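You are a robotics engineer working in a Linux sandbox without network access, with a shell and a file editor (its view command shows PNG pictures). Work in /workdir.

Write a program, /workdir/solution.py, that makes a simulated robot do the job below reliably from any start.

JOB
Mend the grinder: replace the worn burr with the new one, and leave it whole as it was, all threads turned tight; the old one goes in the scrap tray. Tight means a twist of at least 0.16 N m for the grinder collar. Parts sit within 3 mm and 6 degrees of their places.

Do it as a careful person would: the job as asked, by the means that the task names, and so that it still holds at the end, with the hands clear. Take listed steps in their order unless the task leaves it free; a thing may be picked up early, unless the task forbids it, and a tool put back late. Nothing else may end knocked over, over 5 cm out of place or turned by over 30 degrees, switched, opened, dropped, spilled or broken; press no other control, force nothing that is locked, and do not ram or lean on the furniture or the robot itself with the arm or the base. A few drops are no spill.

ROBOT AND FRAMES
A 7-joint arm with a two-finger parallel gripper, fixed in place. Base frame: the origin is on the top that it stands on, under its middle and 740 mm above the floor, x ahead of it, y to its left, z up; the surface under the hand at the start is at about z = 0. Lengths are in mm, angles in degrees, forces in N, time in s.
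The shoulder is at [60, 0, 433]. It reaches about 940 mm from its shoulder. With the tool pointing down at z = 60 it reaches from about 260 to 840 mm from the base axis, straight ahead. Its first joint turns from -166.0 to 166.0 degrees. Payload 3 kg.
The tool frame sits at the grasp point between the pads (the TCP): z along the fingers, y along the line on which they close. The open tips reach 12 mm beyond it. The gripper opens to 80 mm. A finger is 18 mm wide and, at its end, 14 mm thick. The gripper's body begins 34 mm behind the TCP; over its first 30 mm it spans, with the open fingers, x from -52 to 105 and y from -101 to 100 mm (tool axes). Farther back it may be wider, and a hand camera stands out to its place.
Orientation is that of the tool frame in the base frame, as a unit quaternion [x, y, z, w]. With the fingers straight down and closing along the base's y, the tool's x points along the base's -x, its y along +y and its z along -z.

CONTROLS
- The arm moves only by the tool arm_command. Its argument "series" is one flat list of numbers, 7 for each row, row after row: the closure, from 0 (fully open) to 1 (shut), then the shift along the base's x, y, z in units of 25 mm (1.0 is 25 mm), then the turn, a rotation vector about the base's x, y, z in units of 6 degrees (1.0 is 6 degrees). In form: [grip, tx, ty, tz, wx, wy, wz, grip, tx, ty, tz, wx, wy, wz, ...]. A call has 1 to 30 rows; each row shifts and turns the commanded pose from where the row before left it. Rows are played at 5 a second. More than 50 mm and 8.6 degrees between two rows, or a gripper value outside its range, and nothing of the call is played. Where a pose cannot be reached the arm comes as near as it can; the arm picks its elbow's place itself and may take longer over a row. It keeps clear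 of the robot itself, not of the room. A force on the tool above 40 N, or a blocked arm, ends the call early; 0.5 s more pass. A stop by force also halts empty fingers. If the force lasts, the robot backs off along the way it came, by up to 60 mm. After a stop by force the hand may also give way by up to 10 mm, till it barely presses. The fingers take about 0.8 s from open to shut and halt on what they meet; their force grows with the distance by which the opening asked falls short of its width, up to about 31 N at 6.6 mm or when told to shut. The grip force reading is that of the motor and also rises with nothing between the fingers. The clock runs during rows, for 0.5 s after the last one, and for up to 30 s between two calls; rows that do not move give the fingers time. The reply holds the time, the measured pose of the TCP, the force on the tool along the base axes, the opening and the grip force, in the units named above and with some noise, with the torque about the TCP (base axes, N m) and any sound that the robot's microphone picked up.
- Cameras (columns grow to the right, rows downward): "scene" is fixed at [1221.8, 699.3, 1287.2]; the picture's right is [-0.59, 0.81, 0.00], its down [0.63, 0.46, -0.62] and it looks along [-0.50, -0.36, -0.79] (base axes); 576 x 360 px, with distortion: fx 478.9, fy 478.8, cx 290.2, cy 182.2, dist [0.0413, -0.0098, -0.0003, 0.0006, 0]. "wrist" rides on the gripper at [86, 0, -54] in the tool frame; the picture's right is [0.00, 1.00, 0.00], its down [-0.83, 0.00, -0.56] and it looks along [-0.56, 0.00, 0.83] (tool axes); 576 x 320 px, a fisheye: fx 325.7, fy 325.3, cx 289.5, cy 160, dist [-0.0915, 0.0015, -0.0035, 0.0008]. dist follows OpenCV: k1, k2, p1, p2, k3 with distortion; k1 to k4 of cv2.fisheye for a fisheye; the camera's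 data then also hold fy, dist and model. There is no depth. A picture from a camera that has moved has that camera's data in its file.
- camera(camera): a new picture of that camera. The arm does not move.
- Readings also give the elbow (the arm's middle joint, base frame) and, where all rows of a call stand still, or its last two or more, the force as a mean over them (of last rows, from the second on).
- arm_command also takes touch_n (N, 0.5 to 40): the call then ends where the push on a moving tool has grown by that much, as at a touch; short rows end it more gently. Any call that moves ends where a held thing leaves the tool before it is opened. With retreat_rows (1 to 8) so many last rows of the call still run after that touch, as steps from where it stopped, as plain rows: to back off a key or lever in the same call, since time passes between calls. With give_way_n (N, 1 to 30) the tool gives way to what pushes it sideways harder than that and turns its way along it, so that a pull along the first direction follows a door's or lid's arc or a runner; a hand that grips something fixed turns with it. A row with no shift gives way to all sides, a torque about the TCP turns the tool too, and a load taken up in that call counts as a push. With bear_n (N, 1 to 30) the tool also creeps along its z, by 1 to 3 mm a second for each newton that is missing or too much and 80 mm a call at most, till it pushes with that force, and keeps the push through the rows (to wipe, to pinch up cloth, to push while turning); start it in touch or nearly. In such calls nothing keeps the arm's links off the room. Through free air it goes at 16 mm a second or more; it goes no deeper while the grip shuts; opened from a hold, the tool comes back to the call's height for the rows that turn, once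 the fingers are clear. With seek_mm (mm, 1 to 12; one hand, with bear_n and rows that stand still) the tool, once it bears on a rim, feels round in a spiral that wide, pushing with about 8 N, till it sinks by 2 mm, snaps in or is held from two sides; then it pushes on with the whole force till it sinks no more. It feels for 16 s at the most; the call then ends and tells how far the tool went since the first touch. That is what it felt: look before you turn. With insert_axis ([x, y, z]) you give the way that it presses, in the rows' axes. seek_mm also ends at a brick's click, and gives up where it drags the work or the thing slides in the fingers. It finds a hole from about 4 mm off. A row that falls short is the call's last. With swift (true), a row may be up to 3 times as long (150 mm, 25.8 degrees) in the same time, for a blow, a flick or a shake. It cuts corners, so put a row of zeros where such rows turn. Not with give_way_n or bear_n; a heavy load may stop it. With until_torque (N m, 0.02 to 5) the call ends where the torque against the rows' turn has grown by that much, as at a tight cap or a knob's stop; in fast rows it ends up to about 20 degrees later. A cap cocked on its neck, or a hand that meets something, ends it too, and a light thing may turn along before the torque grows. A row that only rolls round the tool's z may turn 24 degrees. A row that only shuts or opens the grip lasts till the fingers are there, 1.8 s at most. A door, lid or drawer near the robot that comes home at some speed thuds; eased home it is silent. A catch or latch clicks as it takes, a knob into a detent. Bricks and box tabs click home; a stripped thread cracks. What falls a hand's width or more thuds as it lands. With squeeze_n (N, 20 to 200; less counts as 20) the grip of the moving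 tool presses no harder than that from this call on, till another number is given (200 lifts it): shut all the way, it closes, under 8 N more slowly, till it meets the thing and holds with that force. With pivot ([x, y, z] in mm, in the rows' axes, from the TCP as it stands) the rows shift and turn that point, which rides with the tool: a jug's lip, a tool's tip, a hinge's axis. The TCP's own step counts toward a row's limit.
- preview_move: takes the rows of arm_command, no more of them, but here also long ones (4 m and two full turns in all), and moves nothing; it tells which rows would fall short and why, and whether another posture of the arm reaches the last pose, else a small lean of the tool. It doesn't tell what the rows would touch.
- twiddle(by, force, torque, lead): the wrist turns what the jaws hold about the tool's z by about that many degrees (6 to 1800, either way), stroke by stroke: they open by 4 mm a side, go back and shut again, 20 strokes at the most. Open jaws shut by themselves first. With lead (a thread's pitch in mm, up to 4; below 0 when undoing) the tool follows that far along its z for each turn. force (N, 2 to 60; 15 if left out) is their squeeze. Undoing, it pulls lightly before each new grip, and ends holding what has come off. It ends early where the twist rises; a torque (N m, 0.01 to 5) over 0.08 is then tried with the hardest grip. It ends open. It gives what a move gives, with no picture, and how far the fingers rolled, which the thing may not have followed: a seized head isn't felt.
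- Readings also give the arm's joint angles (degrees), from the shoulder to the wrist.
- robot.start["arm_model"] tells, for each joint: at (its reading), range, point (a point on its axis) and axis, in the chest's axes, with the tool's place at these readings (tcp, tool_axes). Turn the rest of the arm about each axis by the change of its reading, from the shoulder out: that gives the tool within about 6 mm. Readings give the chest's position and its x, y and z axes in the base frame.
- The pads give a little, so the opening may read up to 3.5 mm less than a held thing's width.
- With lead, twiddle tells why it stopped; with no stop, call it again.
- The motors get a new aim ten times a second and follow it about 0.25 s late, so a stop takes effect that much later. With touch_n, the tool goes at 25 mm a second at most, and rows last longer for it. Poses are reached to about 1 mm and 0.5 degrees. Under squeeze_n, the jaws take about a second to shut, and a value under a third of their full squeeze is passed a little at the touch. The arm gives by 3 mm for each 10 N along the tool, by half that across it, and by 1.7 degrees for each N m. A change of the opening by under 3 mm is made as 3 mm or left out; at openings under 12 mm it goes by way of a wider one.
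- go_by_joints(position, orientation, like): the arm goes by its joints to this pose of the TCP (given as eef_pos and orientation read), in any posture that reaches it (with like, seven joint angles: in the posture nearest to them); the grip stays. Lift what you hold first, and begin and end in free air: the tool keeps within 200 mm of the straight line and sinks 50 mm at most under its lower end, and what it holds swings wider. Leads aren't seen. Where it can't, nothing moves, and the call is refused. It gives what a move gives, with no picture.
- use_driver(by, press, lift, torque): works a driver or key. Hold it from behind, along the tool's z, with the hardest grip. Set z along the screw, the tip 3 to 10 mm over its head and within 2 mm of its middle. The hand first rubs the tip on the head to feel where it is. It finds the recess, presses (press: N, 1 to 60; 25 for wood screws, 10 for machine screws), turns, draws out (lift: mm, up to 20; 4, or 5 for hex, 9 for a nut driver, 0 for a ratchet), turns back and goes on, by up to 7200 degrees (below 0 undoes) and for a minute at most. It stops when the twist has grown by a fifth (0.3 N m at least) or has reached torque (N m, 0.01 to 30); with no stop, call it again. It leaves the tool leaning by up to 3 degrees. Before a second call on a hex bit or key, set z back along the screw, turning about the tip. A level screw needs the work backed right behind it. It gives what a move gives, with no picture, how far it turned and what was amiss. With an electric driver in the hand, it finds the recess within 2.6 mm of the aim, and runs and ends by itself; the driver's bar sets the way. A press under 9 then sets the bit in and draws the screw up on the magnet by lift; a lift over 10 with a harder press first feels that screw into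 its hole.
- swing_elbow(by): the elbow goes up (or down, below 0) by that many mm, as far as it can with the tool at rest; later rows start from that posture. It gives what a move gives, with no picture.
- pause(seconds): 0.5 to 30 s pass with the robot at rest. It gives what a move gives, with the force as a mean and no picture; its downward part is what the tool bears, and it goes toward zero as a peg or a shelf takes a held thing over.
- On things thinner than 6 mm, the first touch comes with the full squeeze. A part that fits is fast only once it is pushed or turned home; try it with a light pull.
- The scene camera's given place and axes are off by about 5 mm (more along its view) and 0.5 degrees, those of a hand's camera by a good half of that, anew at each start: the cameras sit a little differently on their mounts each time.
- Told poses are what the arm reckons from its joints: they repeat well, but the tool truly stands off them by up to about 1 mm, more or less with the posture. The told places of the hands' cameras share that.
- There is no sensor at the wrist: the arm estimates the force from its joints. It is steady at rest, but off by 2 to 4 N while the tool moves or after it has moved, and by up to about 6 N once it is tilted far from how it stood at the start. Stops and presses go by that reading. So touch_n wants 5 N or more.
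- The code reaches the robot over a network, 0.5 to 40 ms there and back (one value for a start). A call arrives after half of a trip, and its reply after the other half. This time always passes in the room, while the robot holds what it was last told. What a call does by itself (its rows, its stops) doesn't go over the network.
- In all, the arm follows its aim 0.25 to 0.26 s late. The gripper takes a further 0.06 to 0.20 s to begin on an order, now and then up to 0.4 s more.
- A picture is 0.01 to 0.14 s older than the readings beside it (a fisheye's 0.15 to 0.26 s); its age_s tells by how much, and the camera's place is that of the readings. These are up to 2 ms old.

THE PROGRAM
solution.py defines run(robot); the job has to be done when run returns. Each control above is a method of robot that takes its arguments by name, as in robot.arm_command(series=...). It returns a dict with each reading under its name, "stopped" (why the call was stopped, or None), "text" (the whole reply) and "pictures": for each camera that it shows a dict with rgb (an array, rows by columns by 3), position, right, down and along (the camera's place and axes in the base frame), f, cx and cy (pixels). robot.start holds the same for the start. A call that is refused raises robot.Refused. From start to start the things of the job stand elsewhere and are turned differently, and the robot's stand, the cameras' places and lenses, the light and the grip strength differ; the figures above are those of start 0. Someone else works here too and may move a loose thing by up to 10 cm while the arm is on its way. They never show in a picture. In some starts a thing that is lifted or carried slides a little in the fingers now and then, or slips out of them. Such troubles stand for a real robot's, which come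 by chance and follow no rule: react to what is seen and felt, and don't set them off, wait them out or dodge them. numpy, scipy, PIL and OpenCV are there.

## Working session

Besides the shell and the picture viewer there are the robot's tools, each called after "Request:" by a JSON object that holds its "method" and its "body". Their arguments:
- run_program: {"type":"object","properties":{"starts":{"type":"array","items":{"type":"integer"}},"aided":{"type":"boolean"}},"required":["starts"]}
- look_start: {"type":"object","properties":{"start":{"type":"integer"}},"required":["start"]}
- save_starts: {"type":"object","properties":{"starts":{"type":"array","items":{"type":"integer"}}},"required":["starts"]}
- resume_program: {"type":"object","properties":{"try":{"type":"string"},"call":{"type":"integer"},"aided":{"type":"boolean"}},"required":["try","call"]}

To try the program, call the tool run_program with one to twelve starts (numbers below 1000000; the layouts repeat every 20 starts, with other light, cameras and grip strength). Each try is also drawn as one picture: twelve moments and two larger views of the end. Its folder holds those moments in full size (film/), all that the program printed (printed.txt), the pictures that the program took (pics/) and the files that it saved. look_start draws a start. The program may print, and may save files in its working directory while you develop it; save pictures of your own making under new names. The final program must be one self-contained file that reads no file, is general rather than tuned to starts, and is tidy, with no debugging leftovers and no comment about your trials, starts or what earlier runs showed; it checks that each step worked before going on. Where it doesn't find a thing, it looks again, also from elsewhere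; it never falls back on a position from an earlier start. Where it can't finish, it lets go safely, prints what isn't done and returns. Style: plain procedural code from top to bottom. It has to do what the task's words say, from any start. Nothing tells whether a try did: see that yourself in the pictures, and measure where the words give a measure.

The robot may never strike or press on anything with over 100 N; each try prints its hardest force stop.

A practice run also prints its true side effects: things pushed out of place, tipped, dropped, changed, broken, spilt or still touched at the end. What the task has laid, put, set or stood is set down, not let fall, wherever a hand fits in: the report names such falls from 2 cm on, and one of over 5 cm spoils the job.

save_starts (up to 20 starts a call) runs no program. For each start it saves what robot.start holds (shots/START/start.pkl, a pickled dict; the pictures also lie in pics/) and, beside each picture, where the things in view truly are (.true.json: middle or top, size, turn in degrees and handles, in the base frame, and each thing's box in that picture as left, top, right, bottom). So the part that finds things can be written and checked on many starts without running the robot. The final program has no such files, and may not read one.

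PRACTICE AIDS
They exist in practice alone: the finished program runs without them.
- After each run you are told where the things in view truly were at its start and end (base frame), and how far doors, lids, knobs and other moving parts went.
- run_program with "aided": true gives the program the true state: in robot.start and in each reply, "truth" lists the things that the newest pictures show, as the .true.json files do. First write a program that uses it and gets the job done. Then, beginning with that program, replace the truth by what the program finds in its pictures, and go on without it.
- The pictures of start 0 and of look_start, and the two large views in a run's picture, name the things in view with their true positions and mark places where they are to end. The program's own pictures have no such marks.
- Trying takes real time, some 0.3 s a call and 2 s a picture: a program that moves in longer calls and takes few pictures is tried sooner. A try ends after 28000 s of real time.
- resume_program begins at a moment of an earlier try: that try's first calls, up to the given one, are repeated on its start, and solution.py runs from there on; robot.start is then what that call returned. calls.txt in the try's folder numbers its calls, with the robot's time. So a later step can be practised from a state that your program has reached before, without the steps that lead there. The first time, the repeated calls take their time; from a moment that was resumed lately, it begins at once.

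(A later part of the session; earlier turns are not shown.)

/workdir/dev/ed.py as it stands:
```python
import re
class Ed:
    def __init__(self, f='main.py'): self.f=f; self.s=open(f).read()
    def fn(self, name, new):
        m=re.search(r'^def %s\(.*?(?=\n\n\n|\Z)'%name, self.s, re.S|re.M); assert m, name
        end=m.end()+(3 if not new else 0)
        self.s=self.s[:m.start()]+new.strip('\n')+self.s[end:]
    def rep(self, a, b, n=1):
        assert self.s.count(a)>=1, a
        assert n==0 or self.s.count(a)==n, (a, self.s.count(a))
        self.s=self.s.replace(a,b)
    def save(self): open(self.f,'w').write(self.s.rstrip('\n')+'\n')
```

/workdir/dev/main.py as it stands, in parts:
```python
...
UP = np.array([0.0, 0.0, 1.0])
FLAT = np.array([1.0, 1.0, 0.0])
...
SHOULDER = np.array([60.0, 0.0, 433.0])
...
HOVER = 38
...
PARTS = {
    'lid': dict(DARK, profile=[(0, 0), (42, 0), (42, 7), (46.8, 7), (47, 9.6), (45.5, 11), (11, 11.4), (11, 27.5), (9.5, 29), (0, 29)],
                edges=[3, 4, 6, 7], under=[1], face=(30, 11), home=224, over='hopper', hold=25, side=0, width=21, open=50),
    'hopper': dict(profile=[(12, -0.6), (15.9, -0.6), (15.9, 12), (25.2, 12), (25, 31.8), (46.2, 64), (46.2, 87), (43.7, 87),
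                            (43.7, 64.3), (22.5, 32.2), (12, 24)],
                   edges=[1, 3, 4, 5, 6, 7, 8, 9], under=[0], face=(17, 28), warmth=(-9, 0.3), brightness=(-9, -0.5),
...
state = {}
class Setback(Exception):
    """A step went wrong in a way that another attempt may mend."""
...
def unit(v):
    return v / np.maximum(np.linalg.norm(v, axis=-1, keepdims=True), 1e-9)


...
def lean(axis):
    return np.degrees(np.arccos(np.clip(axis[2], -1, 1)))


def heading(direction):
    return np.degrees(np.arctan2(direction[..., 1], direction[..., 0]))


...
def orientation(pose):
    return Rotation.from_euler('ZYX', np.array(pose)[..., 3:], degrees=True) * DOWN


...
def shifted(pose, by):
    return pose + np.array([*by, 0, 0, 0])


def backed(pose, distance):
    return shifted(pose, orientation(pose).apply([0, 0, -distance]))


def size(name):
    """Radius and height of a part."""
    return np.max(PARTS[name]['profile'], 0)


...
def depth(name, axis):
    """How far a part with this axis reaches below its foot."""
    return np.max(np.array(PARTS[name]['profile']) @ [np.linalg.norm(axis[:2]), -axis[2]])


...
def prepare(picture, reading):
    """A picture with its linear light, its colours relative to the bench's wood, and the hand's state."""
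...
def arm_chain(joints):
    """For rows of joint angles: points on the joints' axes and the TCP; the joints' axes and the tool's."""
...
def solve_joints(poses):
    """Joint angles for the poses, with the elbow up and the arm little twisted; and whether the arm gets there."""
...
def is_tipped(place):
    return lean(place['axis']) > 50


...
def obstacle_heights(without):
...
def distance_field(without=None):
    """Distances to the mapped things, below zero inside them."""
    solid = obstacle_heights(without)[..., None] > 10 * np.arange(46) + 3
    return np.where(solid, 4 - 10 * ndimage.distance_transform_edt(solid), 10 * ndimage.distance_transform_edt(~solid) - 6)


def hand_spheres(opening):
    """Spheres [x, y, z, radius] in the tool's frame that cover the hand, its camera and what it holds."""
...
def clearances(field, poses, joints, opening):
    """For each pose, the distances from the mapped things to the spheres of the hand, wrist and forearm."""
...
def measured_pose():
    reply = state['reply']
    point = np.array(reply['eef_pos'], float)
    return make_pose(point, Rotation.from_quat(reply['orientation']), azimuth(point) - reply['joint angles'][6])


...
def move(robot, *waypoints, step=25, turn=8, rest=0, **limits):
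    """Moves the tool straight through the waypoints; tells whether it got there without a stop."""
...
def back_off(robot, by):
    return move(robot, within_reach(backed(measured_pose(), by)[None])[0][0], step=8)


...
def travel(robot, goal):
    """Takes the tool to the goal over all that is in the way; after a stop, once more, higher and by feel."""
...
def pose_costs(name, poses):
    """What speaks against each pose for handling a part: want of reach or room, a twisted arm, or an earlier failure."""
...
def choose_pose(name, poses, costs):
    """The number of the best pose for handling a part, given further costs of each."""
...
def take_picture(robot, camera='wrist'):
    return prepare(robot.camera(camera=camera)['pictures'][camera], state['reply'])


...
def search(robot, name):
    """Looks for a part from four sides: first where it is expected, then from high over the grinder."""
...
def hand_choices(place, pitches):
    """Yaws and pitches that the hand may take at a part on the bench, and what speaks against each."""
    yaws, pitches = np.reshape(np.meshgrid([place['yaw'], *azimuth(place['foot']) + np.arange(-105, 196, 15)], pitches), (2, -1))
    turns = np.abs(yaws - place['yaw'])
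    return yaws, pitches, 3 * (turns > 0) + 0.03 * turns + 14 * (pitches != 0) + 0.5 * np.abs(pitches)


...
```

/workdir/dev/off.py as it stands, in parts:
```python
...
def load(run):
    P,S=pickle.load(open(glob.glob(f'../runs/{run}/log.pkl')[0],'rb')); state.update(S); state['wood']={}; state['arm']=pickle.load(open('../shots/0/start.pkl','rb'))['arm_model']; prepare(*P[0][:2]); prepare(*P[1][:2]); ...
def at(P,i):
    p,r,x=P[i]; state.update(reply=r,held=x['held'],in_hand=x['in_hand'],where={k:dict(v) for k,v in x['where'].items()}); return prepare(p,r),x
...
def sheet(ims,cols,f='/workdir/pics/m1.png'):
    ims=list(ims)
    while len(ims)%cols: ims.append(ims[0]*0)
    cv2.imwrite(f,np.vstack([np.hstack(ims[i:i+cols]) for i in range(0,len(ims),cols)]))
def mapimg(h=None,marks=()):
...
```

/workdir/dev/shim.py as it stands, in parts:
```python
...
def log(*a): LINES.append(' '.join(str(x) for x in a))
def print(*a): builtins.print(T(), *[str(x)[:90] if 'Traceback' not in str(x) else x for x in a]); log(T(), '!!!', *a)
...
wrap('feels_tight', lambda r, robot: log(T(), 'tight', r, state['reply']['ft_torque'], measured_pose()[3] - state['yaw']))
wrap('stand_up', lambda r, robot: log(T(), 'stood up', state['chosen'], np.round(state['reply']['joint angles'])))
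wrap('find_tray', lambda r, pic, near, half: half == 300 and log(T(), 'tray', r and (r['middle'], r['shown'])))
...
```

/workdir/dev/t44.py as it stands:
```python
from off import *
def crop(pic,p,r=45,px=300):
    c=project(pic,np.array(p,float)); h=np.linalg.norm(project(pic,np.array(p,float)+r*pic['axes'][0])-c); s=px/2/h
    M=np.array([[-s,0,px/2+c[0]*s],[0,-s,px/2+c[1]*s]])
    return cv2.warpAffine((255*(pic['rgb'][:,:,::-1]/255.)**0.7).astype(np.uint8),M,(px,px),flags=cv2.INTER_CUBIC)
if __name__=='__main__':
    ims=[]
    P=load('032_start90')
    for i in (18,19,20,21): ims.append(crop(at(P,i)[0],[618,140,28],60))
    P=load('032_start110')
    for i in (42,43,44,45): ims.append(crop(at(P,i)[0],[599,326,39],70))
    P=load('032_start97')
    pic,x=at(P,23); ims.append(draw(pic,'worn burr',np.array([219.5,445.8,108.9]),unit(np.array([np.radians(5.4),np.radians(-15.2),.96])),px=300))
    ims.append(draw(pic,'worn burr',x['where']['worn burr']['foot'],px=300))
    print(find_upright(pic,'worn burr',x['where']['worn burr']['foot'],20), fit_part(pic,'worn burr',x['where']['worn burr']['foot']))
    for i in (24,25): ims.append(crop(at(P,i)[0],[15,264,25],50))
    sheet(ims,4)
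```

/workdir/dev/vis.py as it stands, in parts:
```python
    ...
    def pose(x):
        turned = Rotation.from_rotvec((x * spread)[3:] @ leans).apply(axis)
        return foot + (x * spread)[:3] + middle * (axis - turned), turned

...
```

```bash
cd /workdir/runs; grep -A45 "collar was dropped" 034_start6/log.txt | cut -c1-230 | grep -v straighten
```

```text
[174 348s] !!! the collar was dropped on purpose; trying again
[192 378s] pic 26 search collar [406.2 505.9  47.2] lean [0.1 0.4] m 0.81 tilt 180 
[199 422s] pic 27 see collar [406.7 505.7  47.3] lean [0.1 0.2] m 0.81 
[203 428s] grip collar [409.1 505.5  38.6  -4.3  28.    0.2] err [ 0.  -0.1  0.4 -0.6  0.  -0.1] op 57.8 j [39. 59. 13. 90. 14. 50. 42.]
[211 446s] pic 28 held collar [ 6.  -0.  -6.2] [-27.   0.] change [-0. -0.  0.] at [341.6 558.3  83.5] TRUE [319.0, 557.0] z[29.0, 118.0] tilt 114
[213 452s]    down False [0.2 0.1 0.3] F [-0.6, -0.9, 2.3] [333.  557.7  30.  183.2 -38.    0. ] [  42.   64.   18.   81.   14.   62. -139.]
[232 480s] pic 32 search collar [369.3 553.4  30. ] lean [-57.3  -1.9] m 0.82 tilt 91 TRUE [345.0, 552.0] z[-11.0, 70.0] tilt 90
[236 514s] pic 33 see collar [368.7 553.1  29.6] lean [-57.3  -1.7] m 0.74 TRUE [345.0, 552.0] z[-11.0, 70.0] tilt 90
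[236 514s] !!! the collar does not stand on the bench; trying again
[242 524s] pic 34 see collar [369.6 553.3  30. ] lean [-57.2  -2.2] m 0.81 TRUE [345.0, 552.0] z[-11.0, 70.0] tilt 90
[246 531s] grip collar [346.5 552.5  34.2   2.2   0.   -0. ] err [-0.3 -0.4 -0.3  0.1 -0.1  0.3] op 56.7 j [ 62.  53.   0. 103.   0.  24.  60.]
[252 540s] pic 35 held collar [-23.1  -0.2   5.5] [57.3  0. ] change [ 0.4 -0.2  1.6] at [380.3 538.9  58.7] TRUE [365.0, 548.0] z[29.0, 121.0] tilt 48
[254 546s]    down False [ 1.2  0.3 -0.8] F [-0.3, -1.1, 2.0] [370.3 545.2  26.7 -30.9  42.6   0. ] [26. 64. 30. 94. 22. 41. 55.]
[277 584s] pic 39 search collar [372.5 548.6  29.9] lean [-48.   31.3] m 0.76 tilt 90 TRUE [352.0, 561.0] z[-10.0, 68.0] tilt 90
[284 626s] pic 40 see collar [372.5 548.3  29.1] lean [-48.   31.2] m 0.88 TRUE [352.0, 561.0] z[-10.0, 68.0] tilt 90
[284 626s] !!! the collar does not stand on the bench; trying again
[290 636s] pic 41 see collar [372.4 548.7  29.6] lean [-48.   31.3] m 0.70 TRUE [352.0, 561.0] z[-10.0, 68.0] tilt 90
[294 643s] grip collar [352.7 561.5  45.7 146.9   0.    0. ] err [-0.5 -0.5 -0.1 -0.   0.   0.5] op 56.0 j [ 60.  52.   2. 101.  -4.  27. -82.]
[300 653s] pic 42 held collar [24.   0.2 16. ] [-57.3   0. ] change [0.3 0.2 0. ] at [321.3 577.8  58.5] TRUE [310.0, 593.0] z[29.0, 119.0] tilt 50
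[302 659s]    down False [-0.4  0.2 -0.1] F [-0.9, -0.6, 3.4] [317.2 584.8  35.5 125.7 -40.4   0. ] [ 19.  68.  43. 108.   9.  10. -96.]
[323 689s] pic 46 search collar [309.  578.5  28.7] lean [-39.  42.] m 0.77 tilt 90 TRUE [292.0, 595.0] z[-12.0, 69.0] tilt 90
[328 728s] pic 47 see collar [309.2 578.5  28.7] lean [-39.2  41.8] m 0.73 TRUE [292.0, 595.0] z[-12.0, 69.0] tilt 90
[328 728s] !!! the collar does not stand on the bench; trying again
```

```bash
cd /workdir/runs; for s in 1 5 7 8; do echo == $s; grep -B7 -E "did not (get|go)" 034_start$s/log.txt | cut -c1-250 | grep -v "see " ; done | head -70
```

```text
== 1
    [298 668s] straighten [  80.  -20.   -9.  167.   66.   36. -125.] [  97.  -22.  -27.  167.   60.   31. -121.]
[302 678s] pic 42 held collar [19.  -0.  10.8] [-55.3   0. ] change [-0.5 -0.  -0. ] at [127.3 332.3  62.9] TRUE [112.0, 346.0] z[26.0, 119.0] tilt 64
    [303 678s] arm_command [120.3, 339.1, 77.8] op 55.8 F [1.5, 0.4, 1.4] ['stopped in row 4: the force on the tool passed its limit at 48 N (the readings are from after the stop); the commanded pose is now the measured one']
[303 680s]    stop {'step': 4, 'rest': 2, 'touch_n': 7} [ 0.5  0.1 13.2  0.1  0.  -0.3]
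[307 684s] pic 43 held collar [19.1 -0.6 10.8] [-55.3   0. ] change [ 0.1 -0.6  0. ] at [125.5 334.8  63.8] TRUE [110.0, 348.0] z[27.0, 120.0] tilt 64
    [308 684s] arm_command [118.9, 338.8, 76.7] op 55.8 F [1.5, 0.3, 0.7] ['stopped in row 5: the force on the tool passed its limit at 48 N (the readings are from after the stop); the commanded pose is now the measured one']
[308 686s]    stop {'step': 4, 'rest': 2, 'touch_n': 7} [-0.4  0.1 12.   0.5 -0.2 -0.4]
[309 687s] !!! the collar did not go down into its place; trying again
--
    [347 798s] straighten [  29.   59.   32.   89.   -7.   56. -126.] [  43.   54.   16.   89.   12.   56. -136.]
[354 807s] grip collar [325.6 552.9  33.7 182.7 -28.    0. ] err [-0.1  0.1  0.4 -0.  -0.5  0.1] op 56.6 j [  45.   60.   16.   90.   11.   50. -136.]
    [358 820s] straighten [ 24. -38.  67. 171.   8.  17.  69.] [ 28. -33.  57. 171. -13.  17.  83.]
    [359 821s] straighten [ 28. -33.  57. 171. -13.  17.  83.] [ 37. -27.  42. 170. -35.  21.  98.]
    [361 822s] arm_command [186.2, 330.0, 214.4] op 56.6 F [-0.7, 1.6, 2.6] ["out of reach, approached as far as the arm can: row 16 (row 16: the arm would meet the robot's body; short by 5.0 mm and 0.0 degrees)"]
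[361 827s]    stop {'rest': 1, 'step': 5, 'touch_n': 12} [  5.6  13.  141.8   0.3   0.2  -0.2]
[361 827s] !!! the hand did not get through; trying again
--
    [364 837s] straighten [ 140.  -32.  -83.  164.    0.   30. -105.] [ 128.  -15.  -63.  162.   34.   36. -129.]
    [365 838s] straighten [ 128.  -15.  -63.  162.   34.   36. -129.] [  96.   -8.  -29.  160.   46.   42. -137.]
    [366 840s] straighten [  96.   -8.  -29.  160.   46.   42. -137.] [  77.   -7.  -10.  160.   49.   44. -139.]
[370 850s] pic 51 held collar [15.  -0.1 -3.4] [-50.1  -0. ] change [-1.  -0.1 -0. ] at [144.9 334.7  68.2] TRUE [123.0, 340.0] z[28.0, 112.0] tilt 86
[371 852s]    stop {'step': 4, 'rest': 2, 'touch_n': 7} [ 0.2  0.5  7.5  0.7  0.5 -0.7]
[376 864s] pic 52 held collar [15.  -0.  -3.4] [-50.1  -0. ] change [ 0.1  0.1 -0. ] at [145.7 334.5  66.1] TRUE [124.0, 340.0] z[26.0, 107.0] tilt 89
[377 866s]    stop {'step': 4, 'rest': 2, 'touch_n': 7} [ 0.   0.3  8.8  0.1  0.4 -0.3]
[378 867s] !!! the collar did not go down into its place; trying again
--
    [506 1163s] straighten [  17.   26.   36.  118.  -21.   43. -157.] [  34.   22.   18.  119.  -10.   41. -164.]
[510 1167s] pic 73 search worn burr [362.3 434.5   0. ] lean [0. 0.] m 0.77 tilt 0 TRUE [362.0, 433.0] z[0.0, 24.0] tilt 0
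    [512 1186s] straighten [ 76.  60. -26.  82.  22.  81. -12.] [ 66.  57. -14.  83.  11.  79.  -7.]
[520 1196s] grip worn burr [362.9 434.   32.5  55.1  36.    0. ] err [-0.3  0.  -0.1  0.   0.2 -0.1] op 41.3 j [54. 57.  1. 92. -1. 68.  1.]
    [525 1208s] arm_command [165.2, 314.3, 72.7] op 41.3 F [0.5, 2.2, 0.6] ['stopped in row 14: the force on the tool passed its limit at 40 N (the readings are from after the stop); the commanded pose is now the measured one']
[525 1211s]    stop {'rest': 1, 'step': 5, 'touch_n': 12} [-0.4  0.4  2.3  0.1 -0.3  0.3]
[525 1211s] !!! the hand did not get through; trying again
    [527 1216s] straighten [ 54.  -3.  10. 149.  30.  63.  27.] [ 54.  -2.  10. 149.  30.  63.  27.]
[531 1226s] pic 75 held worn burr [-19.2  -0.2  26.1] [33.8 -0. ] change [ 0.  -0.2  0. ] at [145.5 333.1  39. ] TRUE [145.0, 333.0] z[39.0, 63.0] tilt 0
[532 1228s]    stop {'step': 4, 'rest': 2, 'touch_n': 7} [-0.3 -0.  16.8 -0.   0.1 -0.1]
    [534 1232s] straighten [ 51.  -3.  12. 149.  30.  63.  27.] [ 51.  -3.  12. 149.  30.  63.  27.]
[538 1242s] pic 76 held worn burr [-18.8  -0.4  26.1] [33.8  0. ] change [ 0.4 -0.1  0. ] at [144.8 333.3  38.7] TRUE [145.0, 333.0] z[39.0, 63.0] tilt 0
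[539 1243s]    stop {'step': 4, 'rest': 2, 'touch_n': 7} [ 0.4  0.1 17.9  0.1  0.1 -0.1]
[540 1244s] !!! the worn burr did not go down into its place; trying again
== 5
[270 630s]    stop {'step': 25} [  -9.8   46.5 -164.1 -150.8   34.5   -0.4]
    [271 630s] arm_command [261.7, 695.1, 107.8] op 79.6 F [-1.1, -1.5, 0.0] ['out of reach, approached as far as the arm can: row 2 (row 2: the arm is stretched; short by 6.0 mm and 0.0 degrees)']
[271 630s]    stop {'step': 8} [-22.6  -6.7 -32.8  -0.2  -0.2   0.2]
    [272 630s] arm_command [260.9, 684.3, 122.6] op 79.6 F [-1.3, -1.2, -1.4] ['out of reach, approached as far as the arm can: row 11 (row 11: the arm is stretched; short by 6.0 mm and 2.0 degrees)']
[272 634s]    stop {'step': 5, 'touch_n': 12} [  -5.9   36.5 -140.9 -137.    31.3   -0.1]
    [273 634s] arm_command [263.5, 683.5, 128.8] op 79.6 F [-0.6, -1.4, -1.3] ['out of reach, approached as far as the arm can: row 2 (row 2: the arm is stretched; short by 8.0 mm and 0.0 degrees)']
[273 634s]    stop {'step': 8} [-20.2 -13.2 -36.5   0.1   0.1  -0.1]
[273 634s] !!! the hand did not get through; trying again
== 7
[203 430s] grip collar [423.5 559.   45.3  99.7  14.   -1.8] err [ 0.8  0.5 -0.3  0.3 -0.   0. ] op 57.1 j [ 63.  61.  -5.  82.  -8.  47. -34.]
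    [207 442s] straighten [  72.  -20.   -2.  167.   67.   36. -124.] [  89.  -21.  -20.  168.   61.   31. -120.]
    [208 443s] straighten [  89.  -21.  -20.  168.   61.   31. -120.] [ 106.  -26.  -39.  169.   50.   24. -113.]
[212 454s] pic 29 held collar [ 7.4 -0.3 -6.7] [-29.7   0. ] change [-0.  -0.3 -0. ] at [141.  338.2  81.4] TRUE [125.0, 353.0] z[26.0, 119.0] tilt 112
[213 456s]    stop {'step': 4, 'rest': 2, 'touch_n': 7} [-0.3 -0.1  0.8  0.4  0.1 -0.2]
[217 461s] pic 30 held collar [ 7.3 -0.7 -6.7] [-29.7   0. ] change [-0.1 -0.4  0. ] at [140.3 338.4  81.4] TRUE [124.0, 353.0] z[26.0, 118.0] tilt 112
[219 464s]    down False [ 0.4  0.4 17.9] F [-2.8, 1.4, 0.3] [133.  344.2  29.  136.6 -37.2   0. ] [ 117.   41.  -40.  150.  118.   60. -167.]
[220 466s] !!! the collar did not go down into its place; trying again
== 8
[199 432s]    stop {'step': 25} [  15.2  -35.9   36.  -103.1   -8.1    0. ]
    [200 432s] arm_command [715.6, 320.0, 139.7] op 79.7 F [0.0, -3.4, -0.4] ['out of reach, approached as far as the arm can: row 2 (row 2: the arm is stretched; short by 8.0 mm and 0.0 degrees)']
[200 433s]    stop {'step': 8} [-16.1  -4.3 -40.5  -0.2   0.1  -0. ]
    [201 433s] arm_command [712.0, 320.6, 141.0] op 79.7 F [-0.1, -3.7, -1.5] ['out of reach, approached as far as the arm can: row 9 (row 9: the arm is stretched; short by 4.0 mm and 1.0 degrees)']
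[201 436s]    stop {'step': 5, 'touch_n': 12} [ 11.9 -35.3  43.8 -96.5  -7.6  -0.3]
    [202 436s] arm_command [712.6, 320.6, 147.2] op 79.7 F [0.3, -2.0, -0.2] ['out of reach, approached as far as the arm can: row 2 (row 2: the arm is stretched; short by 8.0 mm and 0.0 degrees)']
[202 437s]    stop {'step': 8} [-15.6  -6.6 -40.6  -0.1   0.   -0. ]
[202 437s] !!! the hand did not get through; trying again
```

```bash
cd /workdir/dev; export OMP_NUM_THREADS=1; cat > t60.py <<'EOF'
from off import *
P=load('034_start1'); ims=[]
for i in (42,51,75):
    pic,x=at(P,i); j=np.array(state['reply']['joint angles']); pose=measured_pose(); pts,axes=arm_chain(j[None])
    print(i,pose,j,'\n',pts[0][3:])
    low=shifted(pose,-20*UP)
    c=clearances(distance_field(),low[None],j[None],56)[0]; print('min clear',c.min(),c.argmin(),len(c))
    sp=hand_spheres(56); W=orientation(pose).apply(sp[:,:3])+pose[:3]
    ims.append(mapimg(obstacle_heights(None),[(p,3,(0,0,0)) for p in W]+[(p,55,(255,0,255)) for p in pts[0][3:7]]))
sheet(ims,3)
EOF
python3 t60.py; ls ../runs/034_start1/film
```

```text
42 [121.4 337.4  83.3 138.7 -39.6   0.1] [  99.9   29.4  -26.8  152.8  111.6   51.  -171.8] 
 [[ 58.9 222.4 672.1]
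 [161.9 285.5 298.4]
 [161.9 285.5 298.4]
 [169.3 295.3 160.4]
 [121.4 337.2  83.2]]
min clear -7.614648717612921 36 146
51 [130.9 338.1  73.5 165.7 -32.8   0. ] [  74.1   28.5   -2.3  147.2   80.2   34.4 -172.5] 
 [[124.3 213.8 671.4]
 [165.4 317.4 294.7]
 [165.4 317.4 294.7]
 [183.2 324.7 157.6]
 [130.8 338.1  73.4]]
min clear -2.6019467577982125 61 146
75 [145.3 333.3  71.4  15.6  36.3  -0.1] [ 53.5  31.7  12.  142.8  35.7  36.6  14.8] 
 [[185.8 198.9 659.5]
 [203.4 326.9 288.5]
 [203.4 326.9 288.5]
 [202.5 349.8 151.9]
 [145.6 333.5  71.4]]
min clear -6.7762625534247505 121 130
00_0s.png
01_43s.png
02_77s.png
03_170s.png
04_241s.png
05_372s.png
06_561s.png
07_862s.png
08_1016s.png
09_1253s.png
10_1474s.png
11_1780s.png
```

View /workdir/pics/m1.png

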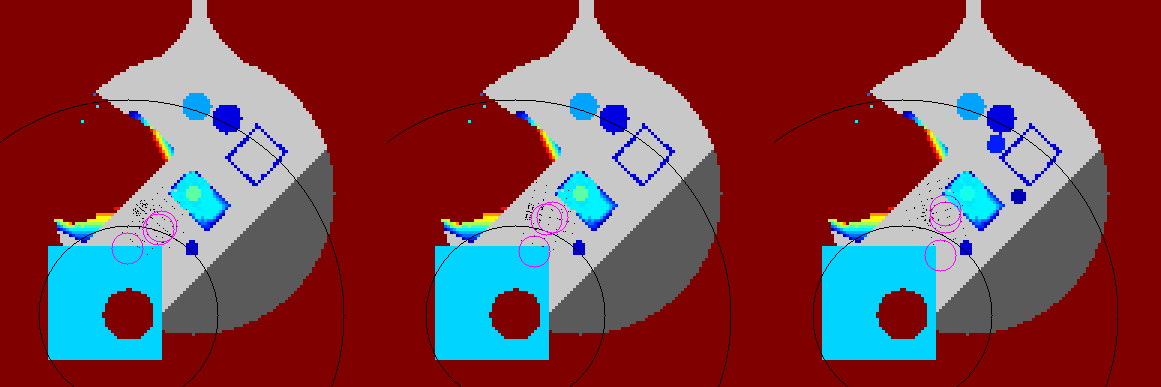

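View /workdir/runs/034_start1/film.png

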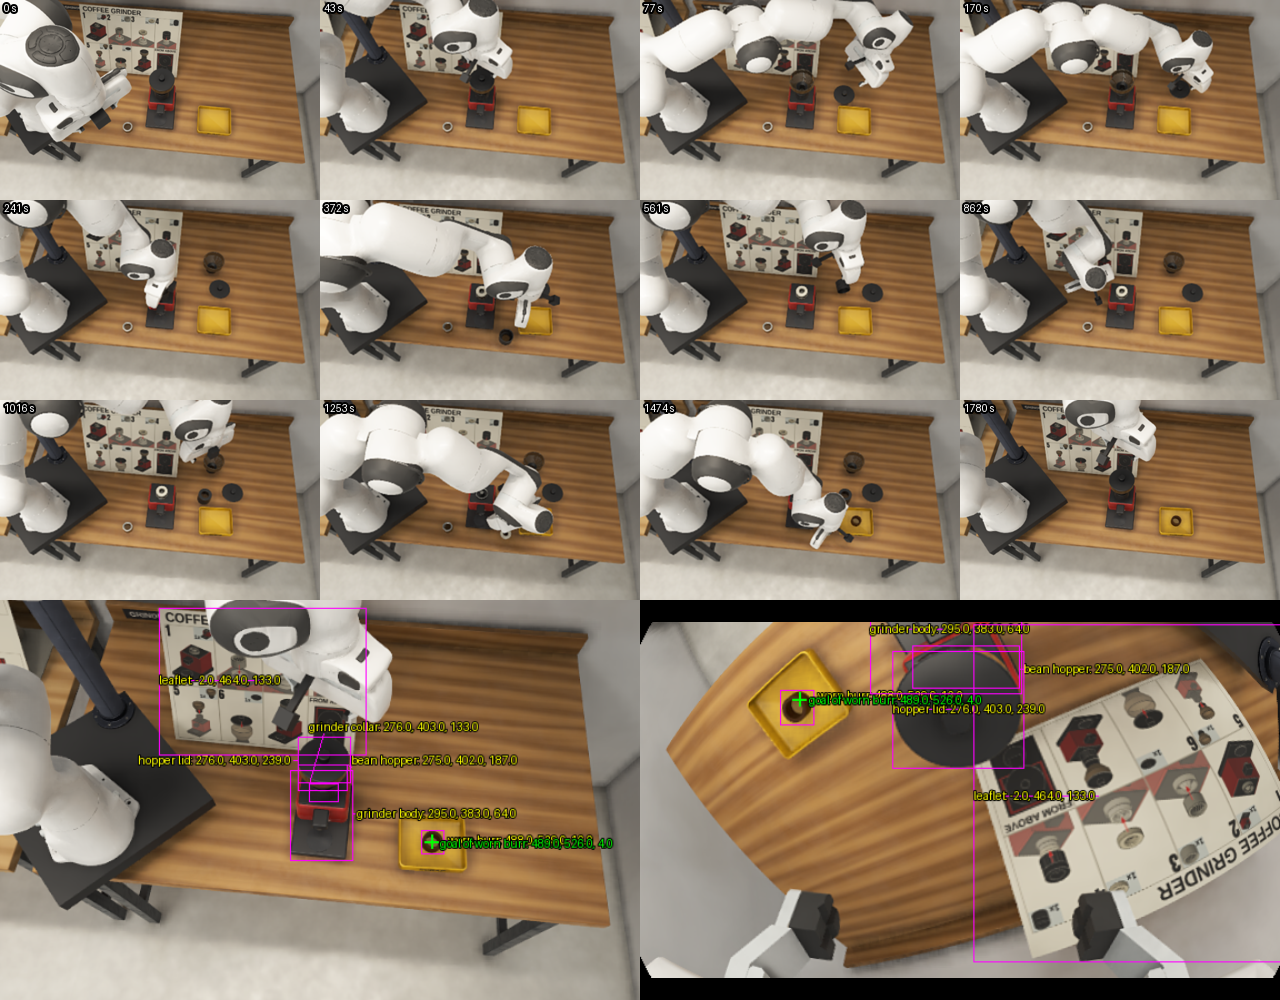

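```bash
cd /workdir/dev; cat exp2.py | head -30; cat stage.py | head -30; grep -n "" ../runs/032_start90/log.txt | sed -n '18,40p' | cut -c1-200; sed -n '125,140p' ../runs/032_start90/calls.txt | cut -c1-100
```

```text
def _run(robot):
    import glob
    best = None
    for f in glob.glob('/workdir/runs/%s_start*/log.pkl' % RUN):
        P, S = pickle.load(open(f, 'rb'))
        d = np.abs(P[0][0]['position'] - robot_scene(robot)).max() if False else 0
        k = [i for i, p in enumerate(P) if p[2]['call'] > CALLS.get(f.split('start')[1].split('/')[0], 1e9)]
        line = [l for l in open(f.replace('log.pkl', 'log.txt')) if 'hopper slipped' in l][0]
        if abs(float(line.split()[1][:-2]) - robot.start['time']) < 1.2 and k: best = P, S, k[0]
    P, S, k = best
    state.update(S); state.update(reply=robot.start, held=None, failed=[], closure=0, wood={})
    prepare(*P[0][:2]); prepare(*P[1][:2])
    state['where'] = {n: dict(v) for n, v in P[k][2]['where'].items()}
    try:
        for step in [(put_aside, 'hopper'), (build_in, 'hopper')]:
            persist(robot, *step)
        print('staged done')
    except (Stuck, robot.Refused) as reason:
        print('Giving up', reason)


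# ======== staged drop (development only) ========
STAGE = dict(name='hopper', done=False, tilt=40, nth=1)
RNG = np.random.default_rng()
_set_down = set_down
def set_down(robot, foot, yaw, shifts, leeway):
    if state['held'] == STAGE['name'] and not STAGE['done']:
        STAGE['done'] = True
        goal = resting_poses(foot + 50 * UP, yaw)
        way = route(goal, 25)[0]
        d = apart(way, grinder_centre())
        k = np.argmax(d > RNG.uniform(130, 260)) or len(way) - 1
        pose = way[k].copy(); pose[2] = max(pose[2], 81 + RNG.uniform(60, 120))
        travel(robot, pose)
        for _ in range(60):
            a = RNG.uniform(0, 2 * np.pi)
            turn = Rotation.from_rotvec(STAGE['tilt'] * np.array([np.cos(a), np.sin(a), 0]), degrees=True)
            middle = held_place()[0] + 45 * UP
            goal = make_pose(middle + turn.apply(pose[:3] - middle), turn * orientation(pose), pose[3])
            j, ok = solve_joints(goal[None])
            if ok[0] and wrist_bend(j[0]) > 22 and abs(j[0, 4]) < 35 and j[0, 3] > 45 and clearances(distance_field(), goal[None], j, 30).min() > 15:
                break
        else:
            log('no staging pose'); goal = pose
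        move(robot, goal, step=8, turn=5, rest=2)
        log(T(), 'staged drop towards', heading(turn.apply(UP)) - azimuth(pose), 'from radial, at', held_place()[0])
        robot.arm_command(series=[0.4, 0, 0, 0, 0, 0, 0])
        held, state['held'] = state['held'], None
        state['closure'] = 0.4
18:[109 183s]    stop {'step': 1.5, 'touch_n': 8} [ 0.   0.  -8.   0.1  0.   0. ]
19:[115 197s]    stop {'step': 1.5, 'touch_n': 8} [ 0.   0.  -8.   0.  -0.1  0. ]
20:[121 212s]    stop {'step': 1.5, 'touch_n': 8} [ 0.  0. -8.  0.  0.  0.]
21:    [130 229s] arm_command [644.3, 149.8, 112.7] op 0.0 F [-0.2, 0.1, -0.3] ['heard: thud', 'stopped in row 19: the held thing left the tool; the commanded pose is now the measured one']
22:[130 234s] !!! the collar slipped out of the fingers; trying again
23:[135 240s] pic 18 see collar None 
24:[138 244s] pic 19 see collar None 
25:[142 250s] pic 20 see collar None 
26:[146 256s] pic 21 see collar None 
27:    [148 265s] straighten [ -20.   34.   38.  105.  -27.   50. -154.] [  -5.   29.   20.  106.  -14.   47. -162.]
28:[152 268s] pic 22 see collar None 
29:[155 276s] pic 23 see collar None 
30:[159 283s] pic 24 see collar [605.4 140.4   0. ] lean [0. 0.] m 0.61 
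31:[162 289s] pic 25 see collar None 
32:[166 296s] pic 26 see collar None 
33:[170 302s] pic 27 see collar None 
34:[174 308s] pic 28 see collar None 
35:    [176 316s] straighten [ -19.   26.   35.  115.  -21.   45. -157.] [  -3.   23.   17.  116.  -10.   43. -164.]
36:[180 320s] pic 29 see collar None 
37:[183 327s] pic 30 see collar None 
38:[187 335s] pic 31 see collar [605.5 141.    0. ] lean [0. 0.] m 0.57 
39:[191 341s] pic 32 see ring [429.9  89.9 124. ] lean [0. 0.] m 0.92 
40:[195 348s] grip ring [429.9  89.9 139.   58.7   0.    0. ] err [ 0.3  0.3 -0.1 -0.4  0.   0. ] op 44.6 j [ 18.  15.  -3. 157.   6.   7. -49.]
125 220.4 s arm_command
126 225.0 s arm_command
127 226.7 s arm_command
128 228.4 s arm_command
129 229.3 s arm_command
130 234.2 s arm_command
131 235.5 s arm_command
132 237.5 s arm_command
133 238.6 s go_by_joints
134 239.5 s arm_command
135 239.5 s camera
136 243.2 s arm_command
137 244.1 s arm_command
138 244.1 s camera
139 248.4 s arm_command
140 249.4 s go_by_joints
```

```bash
cd /workdir/dev; cp main.py main_lean.py; cat > e63.py <<'EOF'
from ed import *
e=Ed()
e.fn('stand_up','''
def tipping_path(name, tilt):
    """How far ahead of its foot and how high the upper corner of a lying part is, as it rolls back up to a little past its balance."""
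    radius, height = size(name)
    tilts = np.linspace(np.radians(tilt), 0.8 * np.arctan(PARTS[name]['profile'][1][0] / (0.6 * height)), 6)
    depths = np.array([depth(name, np.array([np.sin(tilt), 0, np.cos(tilt)])) for tilt in tilts])
    rolled = np.cumsum(depths * np.diff(tilts, prepend=tilts[0]))
    return np.stack([rolled + height * np.sin(tilts) - radius * np.cos(tilts), depths + height * np.cos(tilts) + radius * np.sin(tilts)], 1)


def stand_up(robot, name):
    """Tips a lying part back onto its foot by pushing its upper corner with the shut fingers."""
    place = state['where'][name]
    ahead, start = unit(place['axis'] * FLAT), place['foot'] - depth(name, place['axis']) * UP
    corners = tipping_path(name, lean(place['axis']))
    points = start + (np.vstack([corners[0] + [12, 0], corners]) + [9, 6]) @ [ahead, UP]
    place.update(foot=start * FLAT - PARTS[name]['profile'][1][0] * ahead, axis=UP, lost=True)
    yaws, pitches, costs = hand_choices(place, (0, 12, -12, 24, -24))
    paths = np.array([[[*point, yaw, pitch, 0] for point in points] for yaw, pitch in zip(yaws, pitches)])
    costs += pose_costs(name, paths[:, -1]) + 12 * np.abs(np.sin(np.radians(yaws - heading(ahead))))
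    path = paths[choose_pose(name, paths[:, 0], costs)]
    state['closure'] = 1
    travel(robot, backed(path[0], HOVER))
    if not move(robot, *path, step=4, touch_n=7):
        raise Setback(f'the hand met something at the lying {name}')
    back_off(robot, HOVER)
''')
e.save()
EOF
python3 e63.py; sed -i "s/wrap('stand_up', lambda r, robot: /wrap('stand_up', lambda r, robot, name: /" shim.py; cat > exp3.py <<'EOF'


def restore(robot, runs):
    import glob
    for f in [g for r in runs for g in glob.glob('/workdir/runs/%s/log.pkl' % r)]:
        calls = {float(l.split()[1]): int(l.split()[0]) for l in open(f.replace('log.pkl', 'calls.txt')) if l[0].isdigit()}
        P, S = pickle.load(open(f, 'rb'))
        hit = [i for i, p in enumerate(P) if abs(p[1]['time'] - robot.start['time']) < 1.5 and np.abs(np.array(p[1]['eef_pos']) - robot.start['eef_pos']).max() < 3]
        if hit: break
    state.update(S); state.update(reply=robot.start, held=None, failed=[], closure=0, wood={})
    prepare(*P[0][:2]); prepare(*P[1][:2])
    state['where'] = {n: dict(dict(lost=False), **v) for n, v in P[hit[0]][2]['where'].items()}
EOF
cat > exp3a.py <<'EOF'
def _run(robot):
    restore(robot, ['032_start90', '032_start110', '032_start97'])
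    name = [n for n, p in state['where'].items() if p['fell']][0]
    place = state['where'][name]
    for k in range(3):
        place.update(search(robot, name))
        if not is_tipped(place): break
        if 'burr' in name and (state['tray']['middle'] - place['foot']) @ place['axis'] > 0: place.update(foot=place['foot'] + 24 * place['axis'], axis=-place['axis'])
        try: stand_up(robot, name)
        except Setback as e: print(e); back_off(robot, 30)
        take_picture(robot)
EOF
cat main.py shim.py exp3.py exp3a.py > ../solution.py; grep -n -E "slipped" -A3 ../runs/032_start110/log.txt ../runs/032_start97/log.txt | cut -c1-130; grep -E "^(26[5-9]|27[0-4]) " ../runs/032_start110/calls.txt | tr '\n' ';'; grep -E "^(17[5-9]|18[0-6]) " ../runs/032_start97/calls.txt | tr '\n' ';'
```

```text
../runs/032_start110/log.txt:58:[265 458s] !!! the collar slipped out of the fingers; trying again
../runs/032_start110/log.txt-59-[269 465s] pic 41 see ring [431.5  90.2 124. ] lean [0. 0.] m 0.87 
../runs/032_start110/log.txt-60-[273 471s] pic 42 see collar None 
../runs/032_start110/log.txt-61-[276 475s] pic 43 see collar None 
--
../runs/032_start97/log.txt:28:[156 280s] !!! the ring slipped out of the fingers; trying again
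../runs/032_start97/log.txt-29-[160 285s] pic 22 see ring [369.8 135.8   0. ] lean [0. 0.] m 0.78 
../runs/032_start97/log.txt-30-    [161 290s] straighten [  12.  -15.   36.  154.   14.   39. -100.] [ 30. -13.  18. 154.   6.  39
../runs/032_start97/log.txt-31-[167 298s] pic 23 see worn burr [219.5 445.8 108.9] lean [  5.4 -15.2] m 0.64 
--
../runs/032_start97/log.txt:35:[175 315s] !!! the worn burr slipped out of the fingers; trying again
../runs/032_start97/log.txt-36-[179 323s] pic 24 see worn burr None 
../runs/032_start97/log.txt-37-    [180 327s] straighten [  44.  -24.   49.  166.   32.   34. -119.] [  56.  -20.   34.  167.   22
../runs/032_start97/log.txt-38-    [181 329s] straighten [  56.  -20.   34.  167.   22.   32. -112.] [  71.  -18.   17.  168.   10
265 457.9 s arm_command;266 459.2 s arm_command;267 464.0 s arm_command;268 465.0 s arm_command;269 465.0 s camera;270 469.6 s arm_command;271 470.5 s go_by_joints;272 471.4 s arm_command;273 471.5 s camera;274 474.4 s arm_command;175 315.4 s arm_command;176 316.7 s arm_command;177 322.0 s arm_command;178 322.9 s arm_command;179 322.9 s camera;180 327.4 s arm_command;181 328.6 s go_by_joints;182 329.8 s go_by_joints;183 331.0 s go_by_joints;184 331.9 s arm_command;185 332.0 s camera;186 336.5 s arm_command;
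```

Request:
{"method": "resume_program", "body": {"try": "032_start90", "call": 135, "aided": true}}

```text
start 90: the program ran to its end; ended at 439 s after 71 calls; force stops 0; side effects: none; picture: runs/035_start90/film.png
truly, at the start (base frame, mm): new burr middle [279.0, -33.0, 12.0], turned -158.0 degrees; bean hopper middle [430.0, 90.0, 187.0], turned 0.0 degrees; hopper lid middle [430.0, 90.0, 239.0], turned 0.0 degrees; grinder collar middle [430.0, 90.0, 133.0], turned 0.0 degrees; scrap tray top [660.0, 30.0, 4.0], turned 0.0 degrees
truly, at the end (base frame, mm): new burr middle [279.0, -33.0, 12.0], turned -158.0 degrees; pressure ring middle [430.0, 90.0, 132.0], turned 0.0 degrees; bean hopper middle [459.0, 401.0, 44.0], turned -102.0 degrees; hopper lid middle [600.0, 260.0, 15.0], turned -3.0 degrees; grinder collar middle [623.0, 143.0, 28.0], turned -75.0 degrees; worn burr middle [430.0, 90.0, 117.0], turned 0.0 degrees; scrap tray top [660.0, 30.0, 4.0], turned 0.0 degrees; scrap tray middle [660.0, 30.0, 14.0], turned 0.0 degrees; grinder body middle [430.0, 62.0, 64.0], turned 0.0 degrees
[71 439s] real 179 s, cpu 80
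```

```bash
cd /workdir/runs; cut -c1-200 035_start90/log.txt | grep -v straighten; cd ../dev; cat > t61.py <<'EOF'
from off import *
from t44 import crop
import sys
P,S=pickle.load(open(f'../runs/{sys.argv[1]}/log.pkl','rb')); state.update(S)
sheet([cv2.resize(at(P,i)[0]['rgb'][::-1,::-1,::-1],None,fx=.7,fy=.7) for i in map(int,sys.argv[2:])],3)
EOF
python3 t61.py 035_start90 0 4 5 9 10 14
```

```text
[17 264s] pic 3 search collar [624.4 144.2  29.8] lean [-55.5 -14.2] m 0.74 tilt 91 TRUE [602.0, 138.0] z[-11.0, 69.0] tilt 90
[22 304s] stood up [558.2 127.2  64.3 194.3   0.    0. ] [  12.   38.    2.  116.   -3.   26. -178.]
[41 331s] pic 8 search collar [630.9 145.8  29.5] lean [-55.5 -14. ] m 0.72 tilt 91 TRUE [608.0, 140.0] z[-12.0, 69.0] tilt 90
[46 370s] stood up [564.5 129.1  63.8 194.3   0.    0. ] [  11.   39.    3.  114.   -3.   27. -178.]
[65 400s] pic 13 search collar [638.3 147.7  29.5] lean [-55.5 -14.3] m 0.73 tilt 91 TRUE [615.0, 142.0] z[-12.0, 69.0] tilt 90
[70 439s] stood up [572.1 130.6  63.9 194.3   0.    0. ] [  12.   40.    2.  112.   -3.   28. -178.]
[71 439s] !!! real 179 s, cpu 80
```

View /workdir/pics/m1.png

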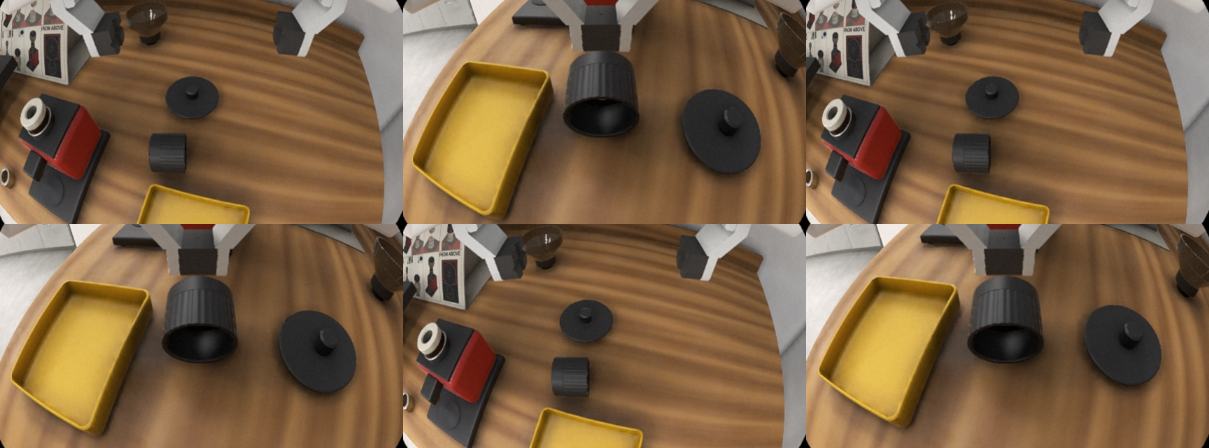

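```bash
cd /workdir/dev; cp main_lean.py main.py; sed -i "s/wrap('stand_up', lambda r, robot, name: /wrap('stand_up', lambda r, robot: /" shim.py; cd ../runs; grep -B9 -m1 "stop {'step': 25}" 034_start5/log.txt | cut -c1-260; echo; grep -B6 -m1 "stop {'step': 25}" 034_start8/log.txt | cut -c1-260; cd ../dev; python3 - <<'EOF'
from off import *
P=load('034_start8'); print(state['arm']['range'])
for i,(p,r,x) in enumerate(P):
    if 190<x['call']<200: at(P,i); print(i,x['call'],measured_pose(),r['joint angles'],solve_joints(measured_pose()[None])[0])
P=load('034_start5')
for i,(p,r,x) in enumerate(P):
    if 260<x['call']<272: at(P,i); print(i,x['call'],measured_pose(),r['joint angles'],solve_joints(measured_pose()[None])[0])
EOF
```

```text
[251 579s] pic 34 see collar [303.7 549.6  46.7] lean [0.5 0.1] m 0.71 
[255 585s] grip collar [304.5 550.6  39.4 231.  -14.    0.3] err [ 0.3 -1.4 -0.9 -0.1 -0.2 -0.1] op 57.7 j [  60.   54.    6.   96.   -2.   44. -165.]
    [259 595s] arm_command [254.2, 675.4, 83.0] op 57.7 F [-0.2, -2.8, -1.1] ['out of reach, approached as far as the arm can: row 21 (row 21: the arm is stretched; short by 9.0 mm and 3.0 degrees)']
[259 600s]    stop {'step': 20} [ 15.2 -39.6  -0.5  50.2 -11.2   0.2]
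    [260 600s] arm_command [257.3, 675.6, 90.0] op 57.7 F [-0.7, -1.4, -0.3] ['out of reach, approached as far as the arm can: row 2 (row 2: the arm is stretched; short by 8.0 mm and 0.0 degrees)']
[260 601s]    stop {'step': 8} [-17.4 -14.3 -36.2   0.1  -0.1  -0. ]
[265 618s] pic 35 held collar [-2.8 -0.2 -7.9] [14.5 -0. ] change [-0.4 -0.2 -0. ] at [245.9 713.   86.6] TRUE [227.0, 718.0] z[29.0, 120.0] tilt 124
[267 625s]    down False [ 0.4  0.9 -1.2] F [1.3, -0.5, 1.2] [238.8 715.3  31.8 -14.6  41.3  -0. ] [57. 79. 19. 54. 25. 60. 62.]
    [270 627s] arm_command [257.0, 694.3, 99.4] op 79.6 F [-0.6, -1.2, -0.7] ['out of reach, approached as far as the arm can: row 9 (row 9: the arm is stretched; short by 6.0 mm and 2.0 degrees)']
[270 630s]    stop {'step': 25} [  -9.8   46.5 -164.1 -150.8   34.5   -0.4]

[190 381s] pic 27 search collar [709.2 340.8  29.9] lean [ 26.6 -50.7] m 0.76 tilt 91 TRUE [720.0, 320.0] z[-4.0, 62.0] tilt 90
    [193 422s] straighten [ 41.  66. -30.  69.  49.  59.  60.] [ 30.  62. -12.  71.  30.  53.  67.]
    [194 424s] straighten [ 30.  62. -12.  71.  30.  53.  67.] [16. 62.  8. 72.  8. 49. 77.]
[197 426s] pic 28 see collar [708.6 339.7  29.5] lean [ 26.7 -50.7] m 0.73 TRUE [720.0, 320.0] z[-4.0, 62.0] tilt 90
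[197 426s] !!! the collar does not stand on the bench; trying again
    [199 427s] arm_command [715.3, 320.0, 133.2] op 79.7 F [-0.8, -3.7, -1.2] ['out of reach, approached as far as the arm can: row 21 (row 21: the arm is stretched; short by 5.0 mm and 1.0 degrees)']
[199 432s]    stop {'step': 25} [  15.2  -35.9   36.  -103.1   -8.1    0. ]
[[-164.0, 164.0], [-99.0, 99.0], [-164.0, 164.0], [6.0, 174.0], [-164.0, 164.0], [-33.0, 179.0], [-209.0, 119.0]]
28 197 [729.6 301.4 103.9 -62.5  14.3   0.1] [15.5, 61.4, 8.6, 72.5, 8.9, 48.7, 76.3] [[14.9 61.4  9.4 72.6  7.9 48.5 76.8]]
35 265 [238.9 715.1  82.6 -14.8  41.5  -0.1] [56.1, 72.4, 19.1, 61.3, 26.1, 59.5, 62.5] [[53.1 73.4 24.  61.5 20.4 58.5 64.7]]
```

```bash
cd /workdir/dev; cmp main.py main_lean.py && echo same; export OMP_NUM_THREADS=1; python3 - <<'EOF'
from off import *
P=load('034_start8')
def show(p):
    j,ok=solve_joints(np.array([p],float)); pts,_=arm_chain(j); print(np.array(p),j[0],ok[0],'wrist dist %.0f'%np.linalg.norm(pts[0,4]-SHOULDER))
for yaw in (-62,-30,0,30,60): show([715.3,320,133.2,yaw,20,0])
for yaw in (-15,10,30,50): show([257,694.3,99.4,yaw,36,0])
for yaw in (35,60): show([254.2,675.4,83,yaw,30,0])
EOF
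grep -h "stretched" ../runs/03[012]_start*/log.txt | wc -l; ls ../runs/034_start8; sed -n '197,202p' ../runs/034_start8/calls.txt
```

```text
same
[715.3 320.  133.2 -62.   20.    0. ] [12.9 57.9 12.9 75.6 11.6 50.6 74.4] True wrist dist 656
[715.3 320.  133.2 -30.   20.    0. ] [17.4 64.9  8.4 59.3  8.5 68.8 47.8] True wrist dist 691
[715.3 320.  133.2   0.   20.    0. ] [22.2 74.2  4.  40.5  4.2 83.8 22.8] True wrist dist 714
[715.3 320.  133.2  30.   20.    0. ] [26.5 86.8 -0.6 16.9 -0.6 96.3 -3.6] True wrist dist 717
[715.3 320.  133.2  60.   20.    0. ] [ 31.1  71.4  -5.2  46.   -5.4  80.  -29.5] True wrist dist 709
[257.  694.3  99.4 -15.   36.    0. ] [51.9 65.9 22.  71.5 18.7 54.1 65.4] True wrist dist 666
[257.  694.3  99.4  10.   36.    0. ] [60.2 78.8 14.9 41.6 14.8 81.6 51. ] True wrist dist 713
[257.  694.3  99.4  30.   36.    0. ] [63.3 75.4 10.5 45.  10.4 88.8 35.7] False wrist dist 710
[257.  694.3  99.4  50.   36.    0. ] [67.8 74.4  5.8 45.   5.7 94.3 19.9] False wrist dist 710
[254.2 675.4  83.   35.   30.    0. ] [66.5 83.8  8.2 31.3  8.2 90.2 32.4] True wrist dist 719
[254.2 675.4  83.   60.   30.    0. ] [70.8 75.4  3.  45.   3.  89.  11.5] False wrist dist 710
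0
calls.txt
film
film.png
log.pkl
log.txt
pics
printed.txt
solution.py
197 425.7 s camera
198 427.1 s arm_command
199 432.2 s arm_command
200 433.1 s arm_command
201 435.6 s arm_command
202 436.6 s arm_command
```

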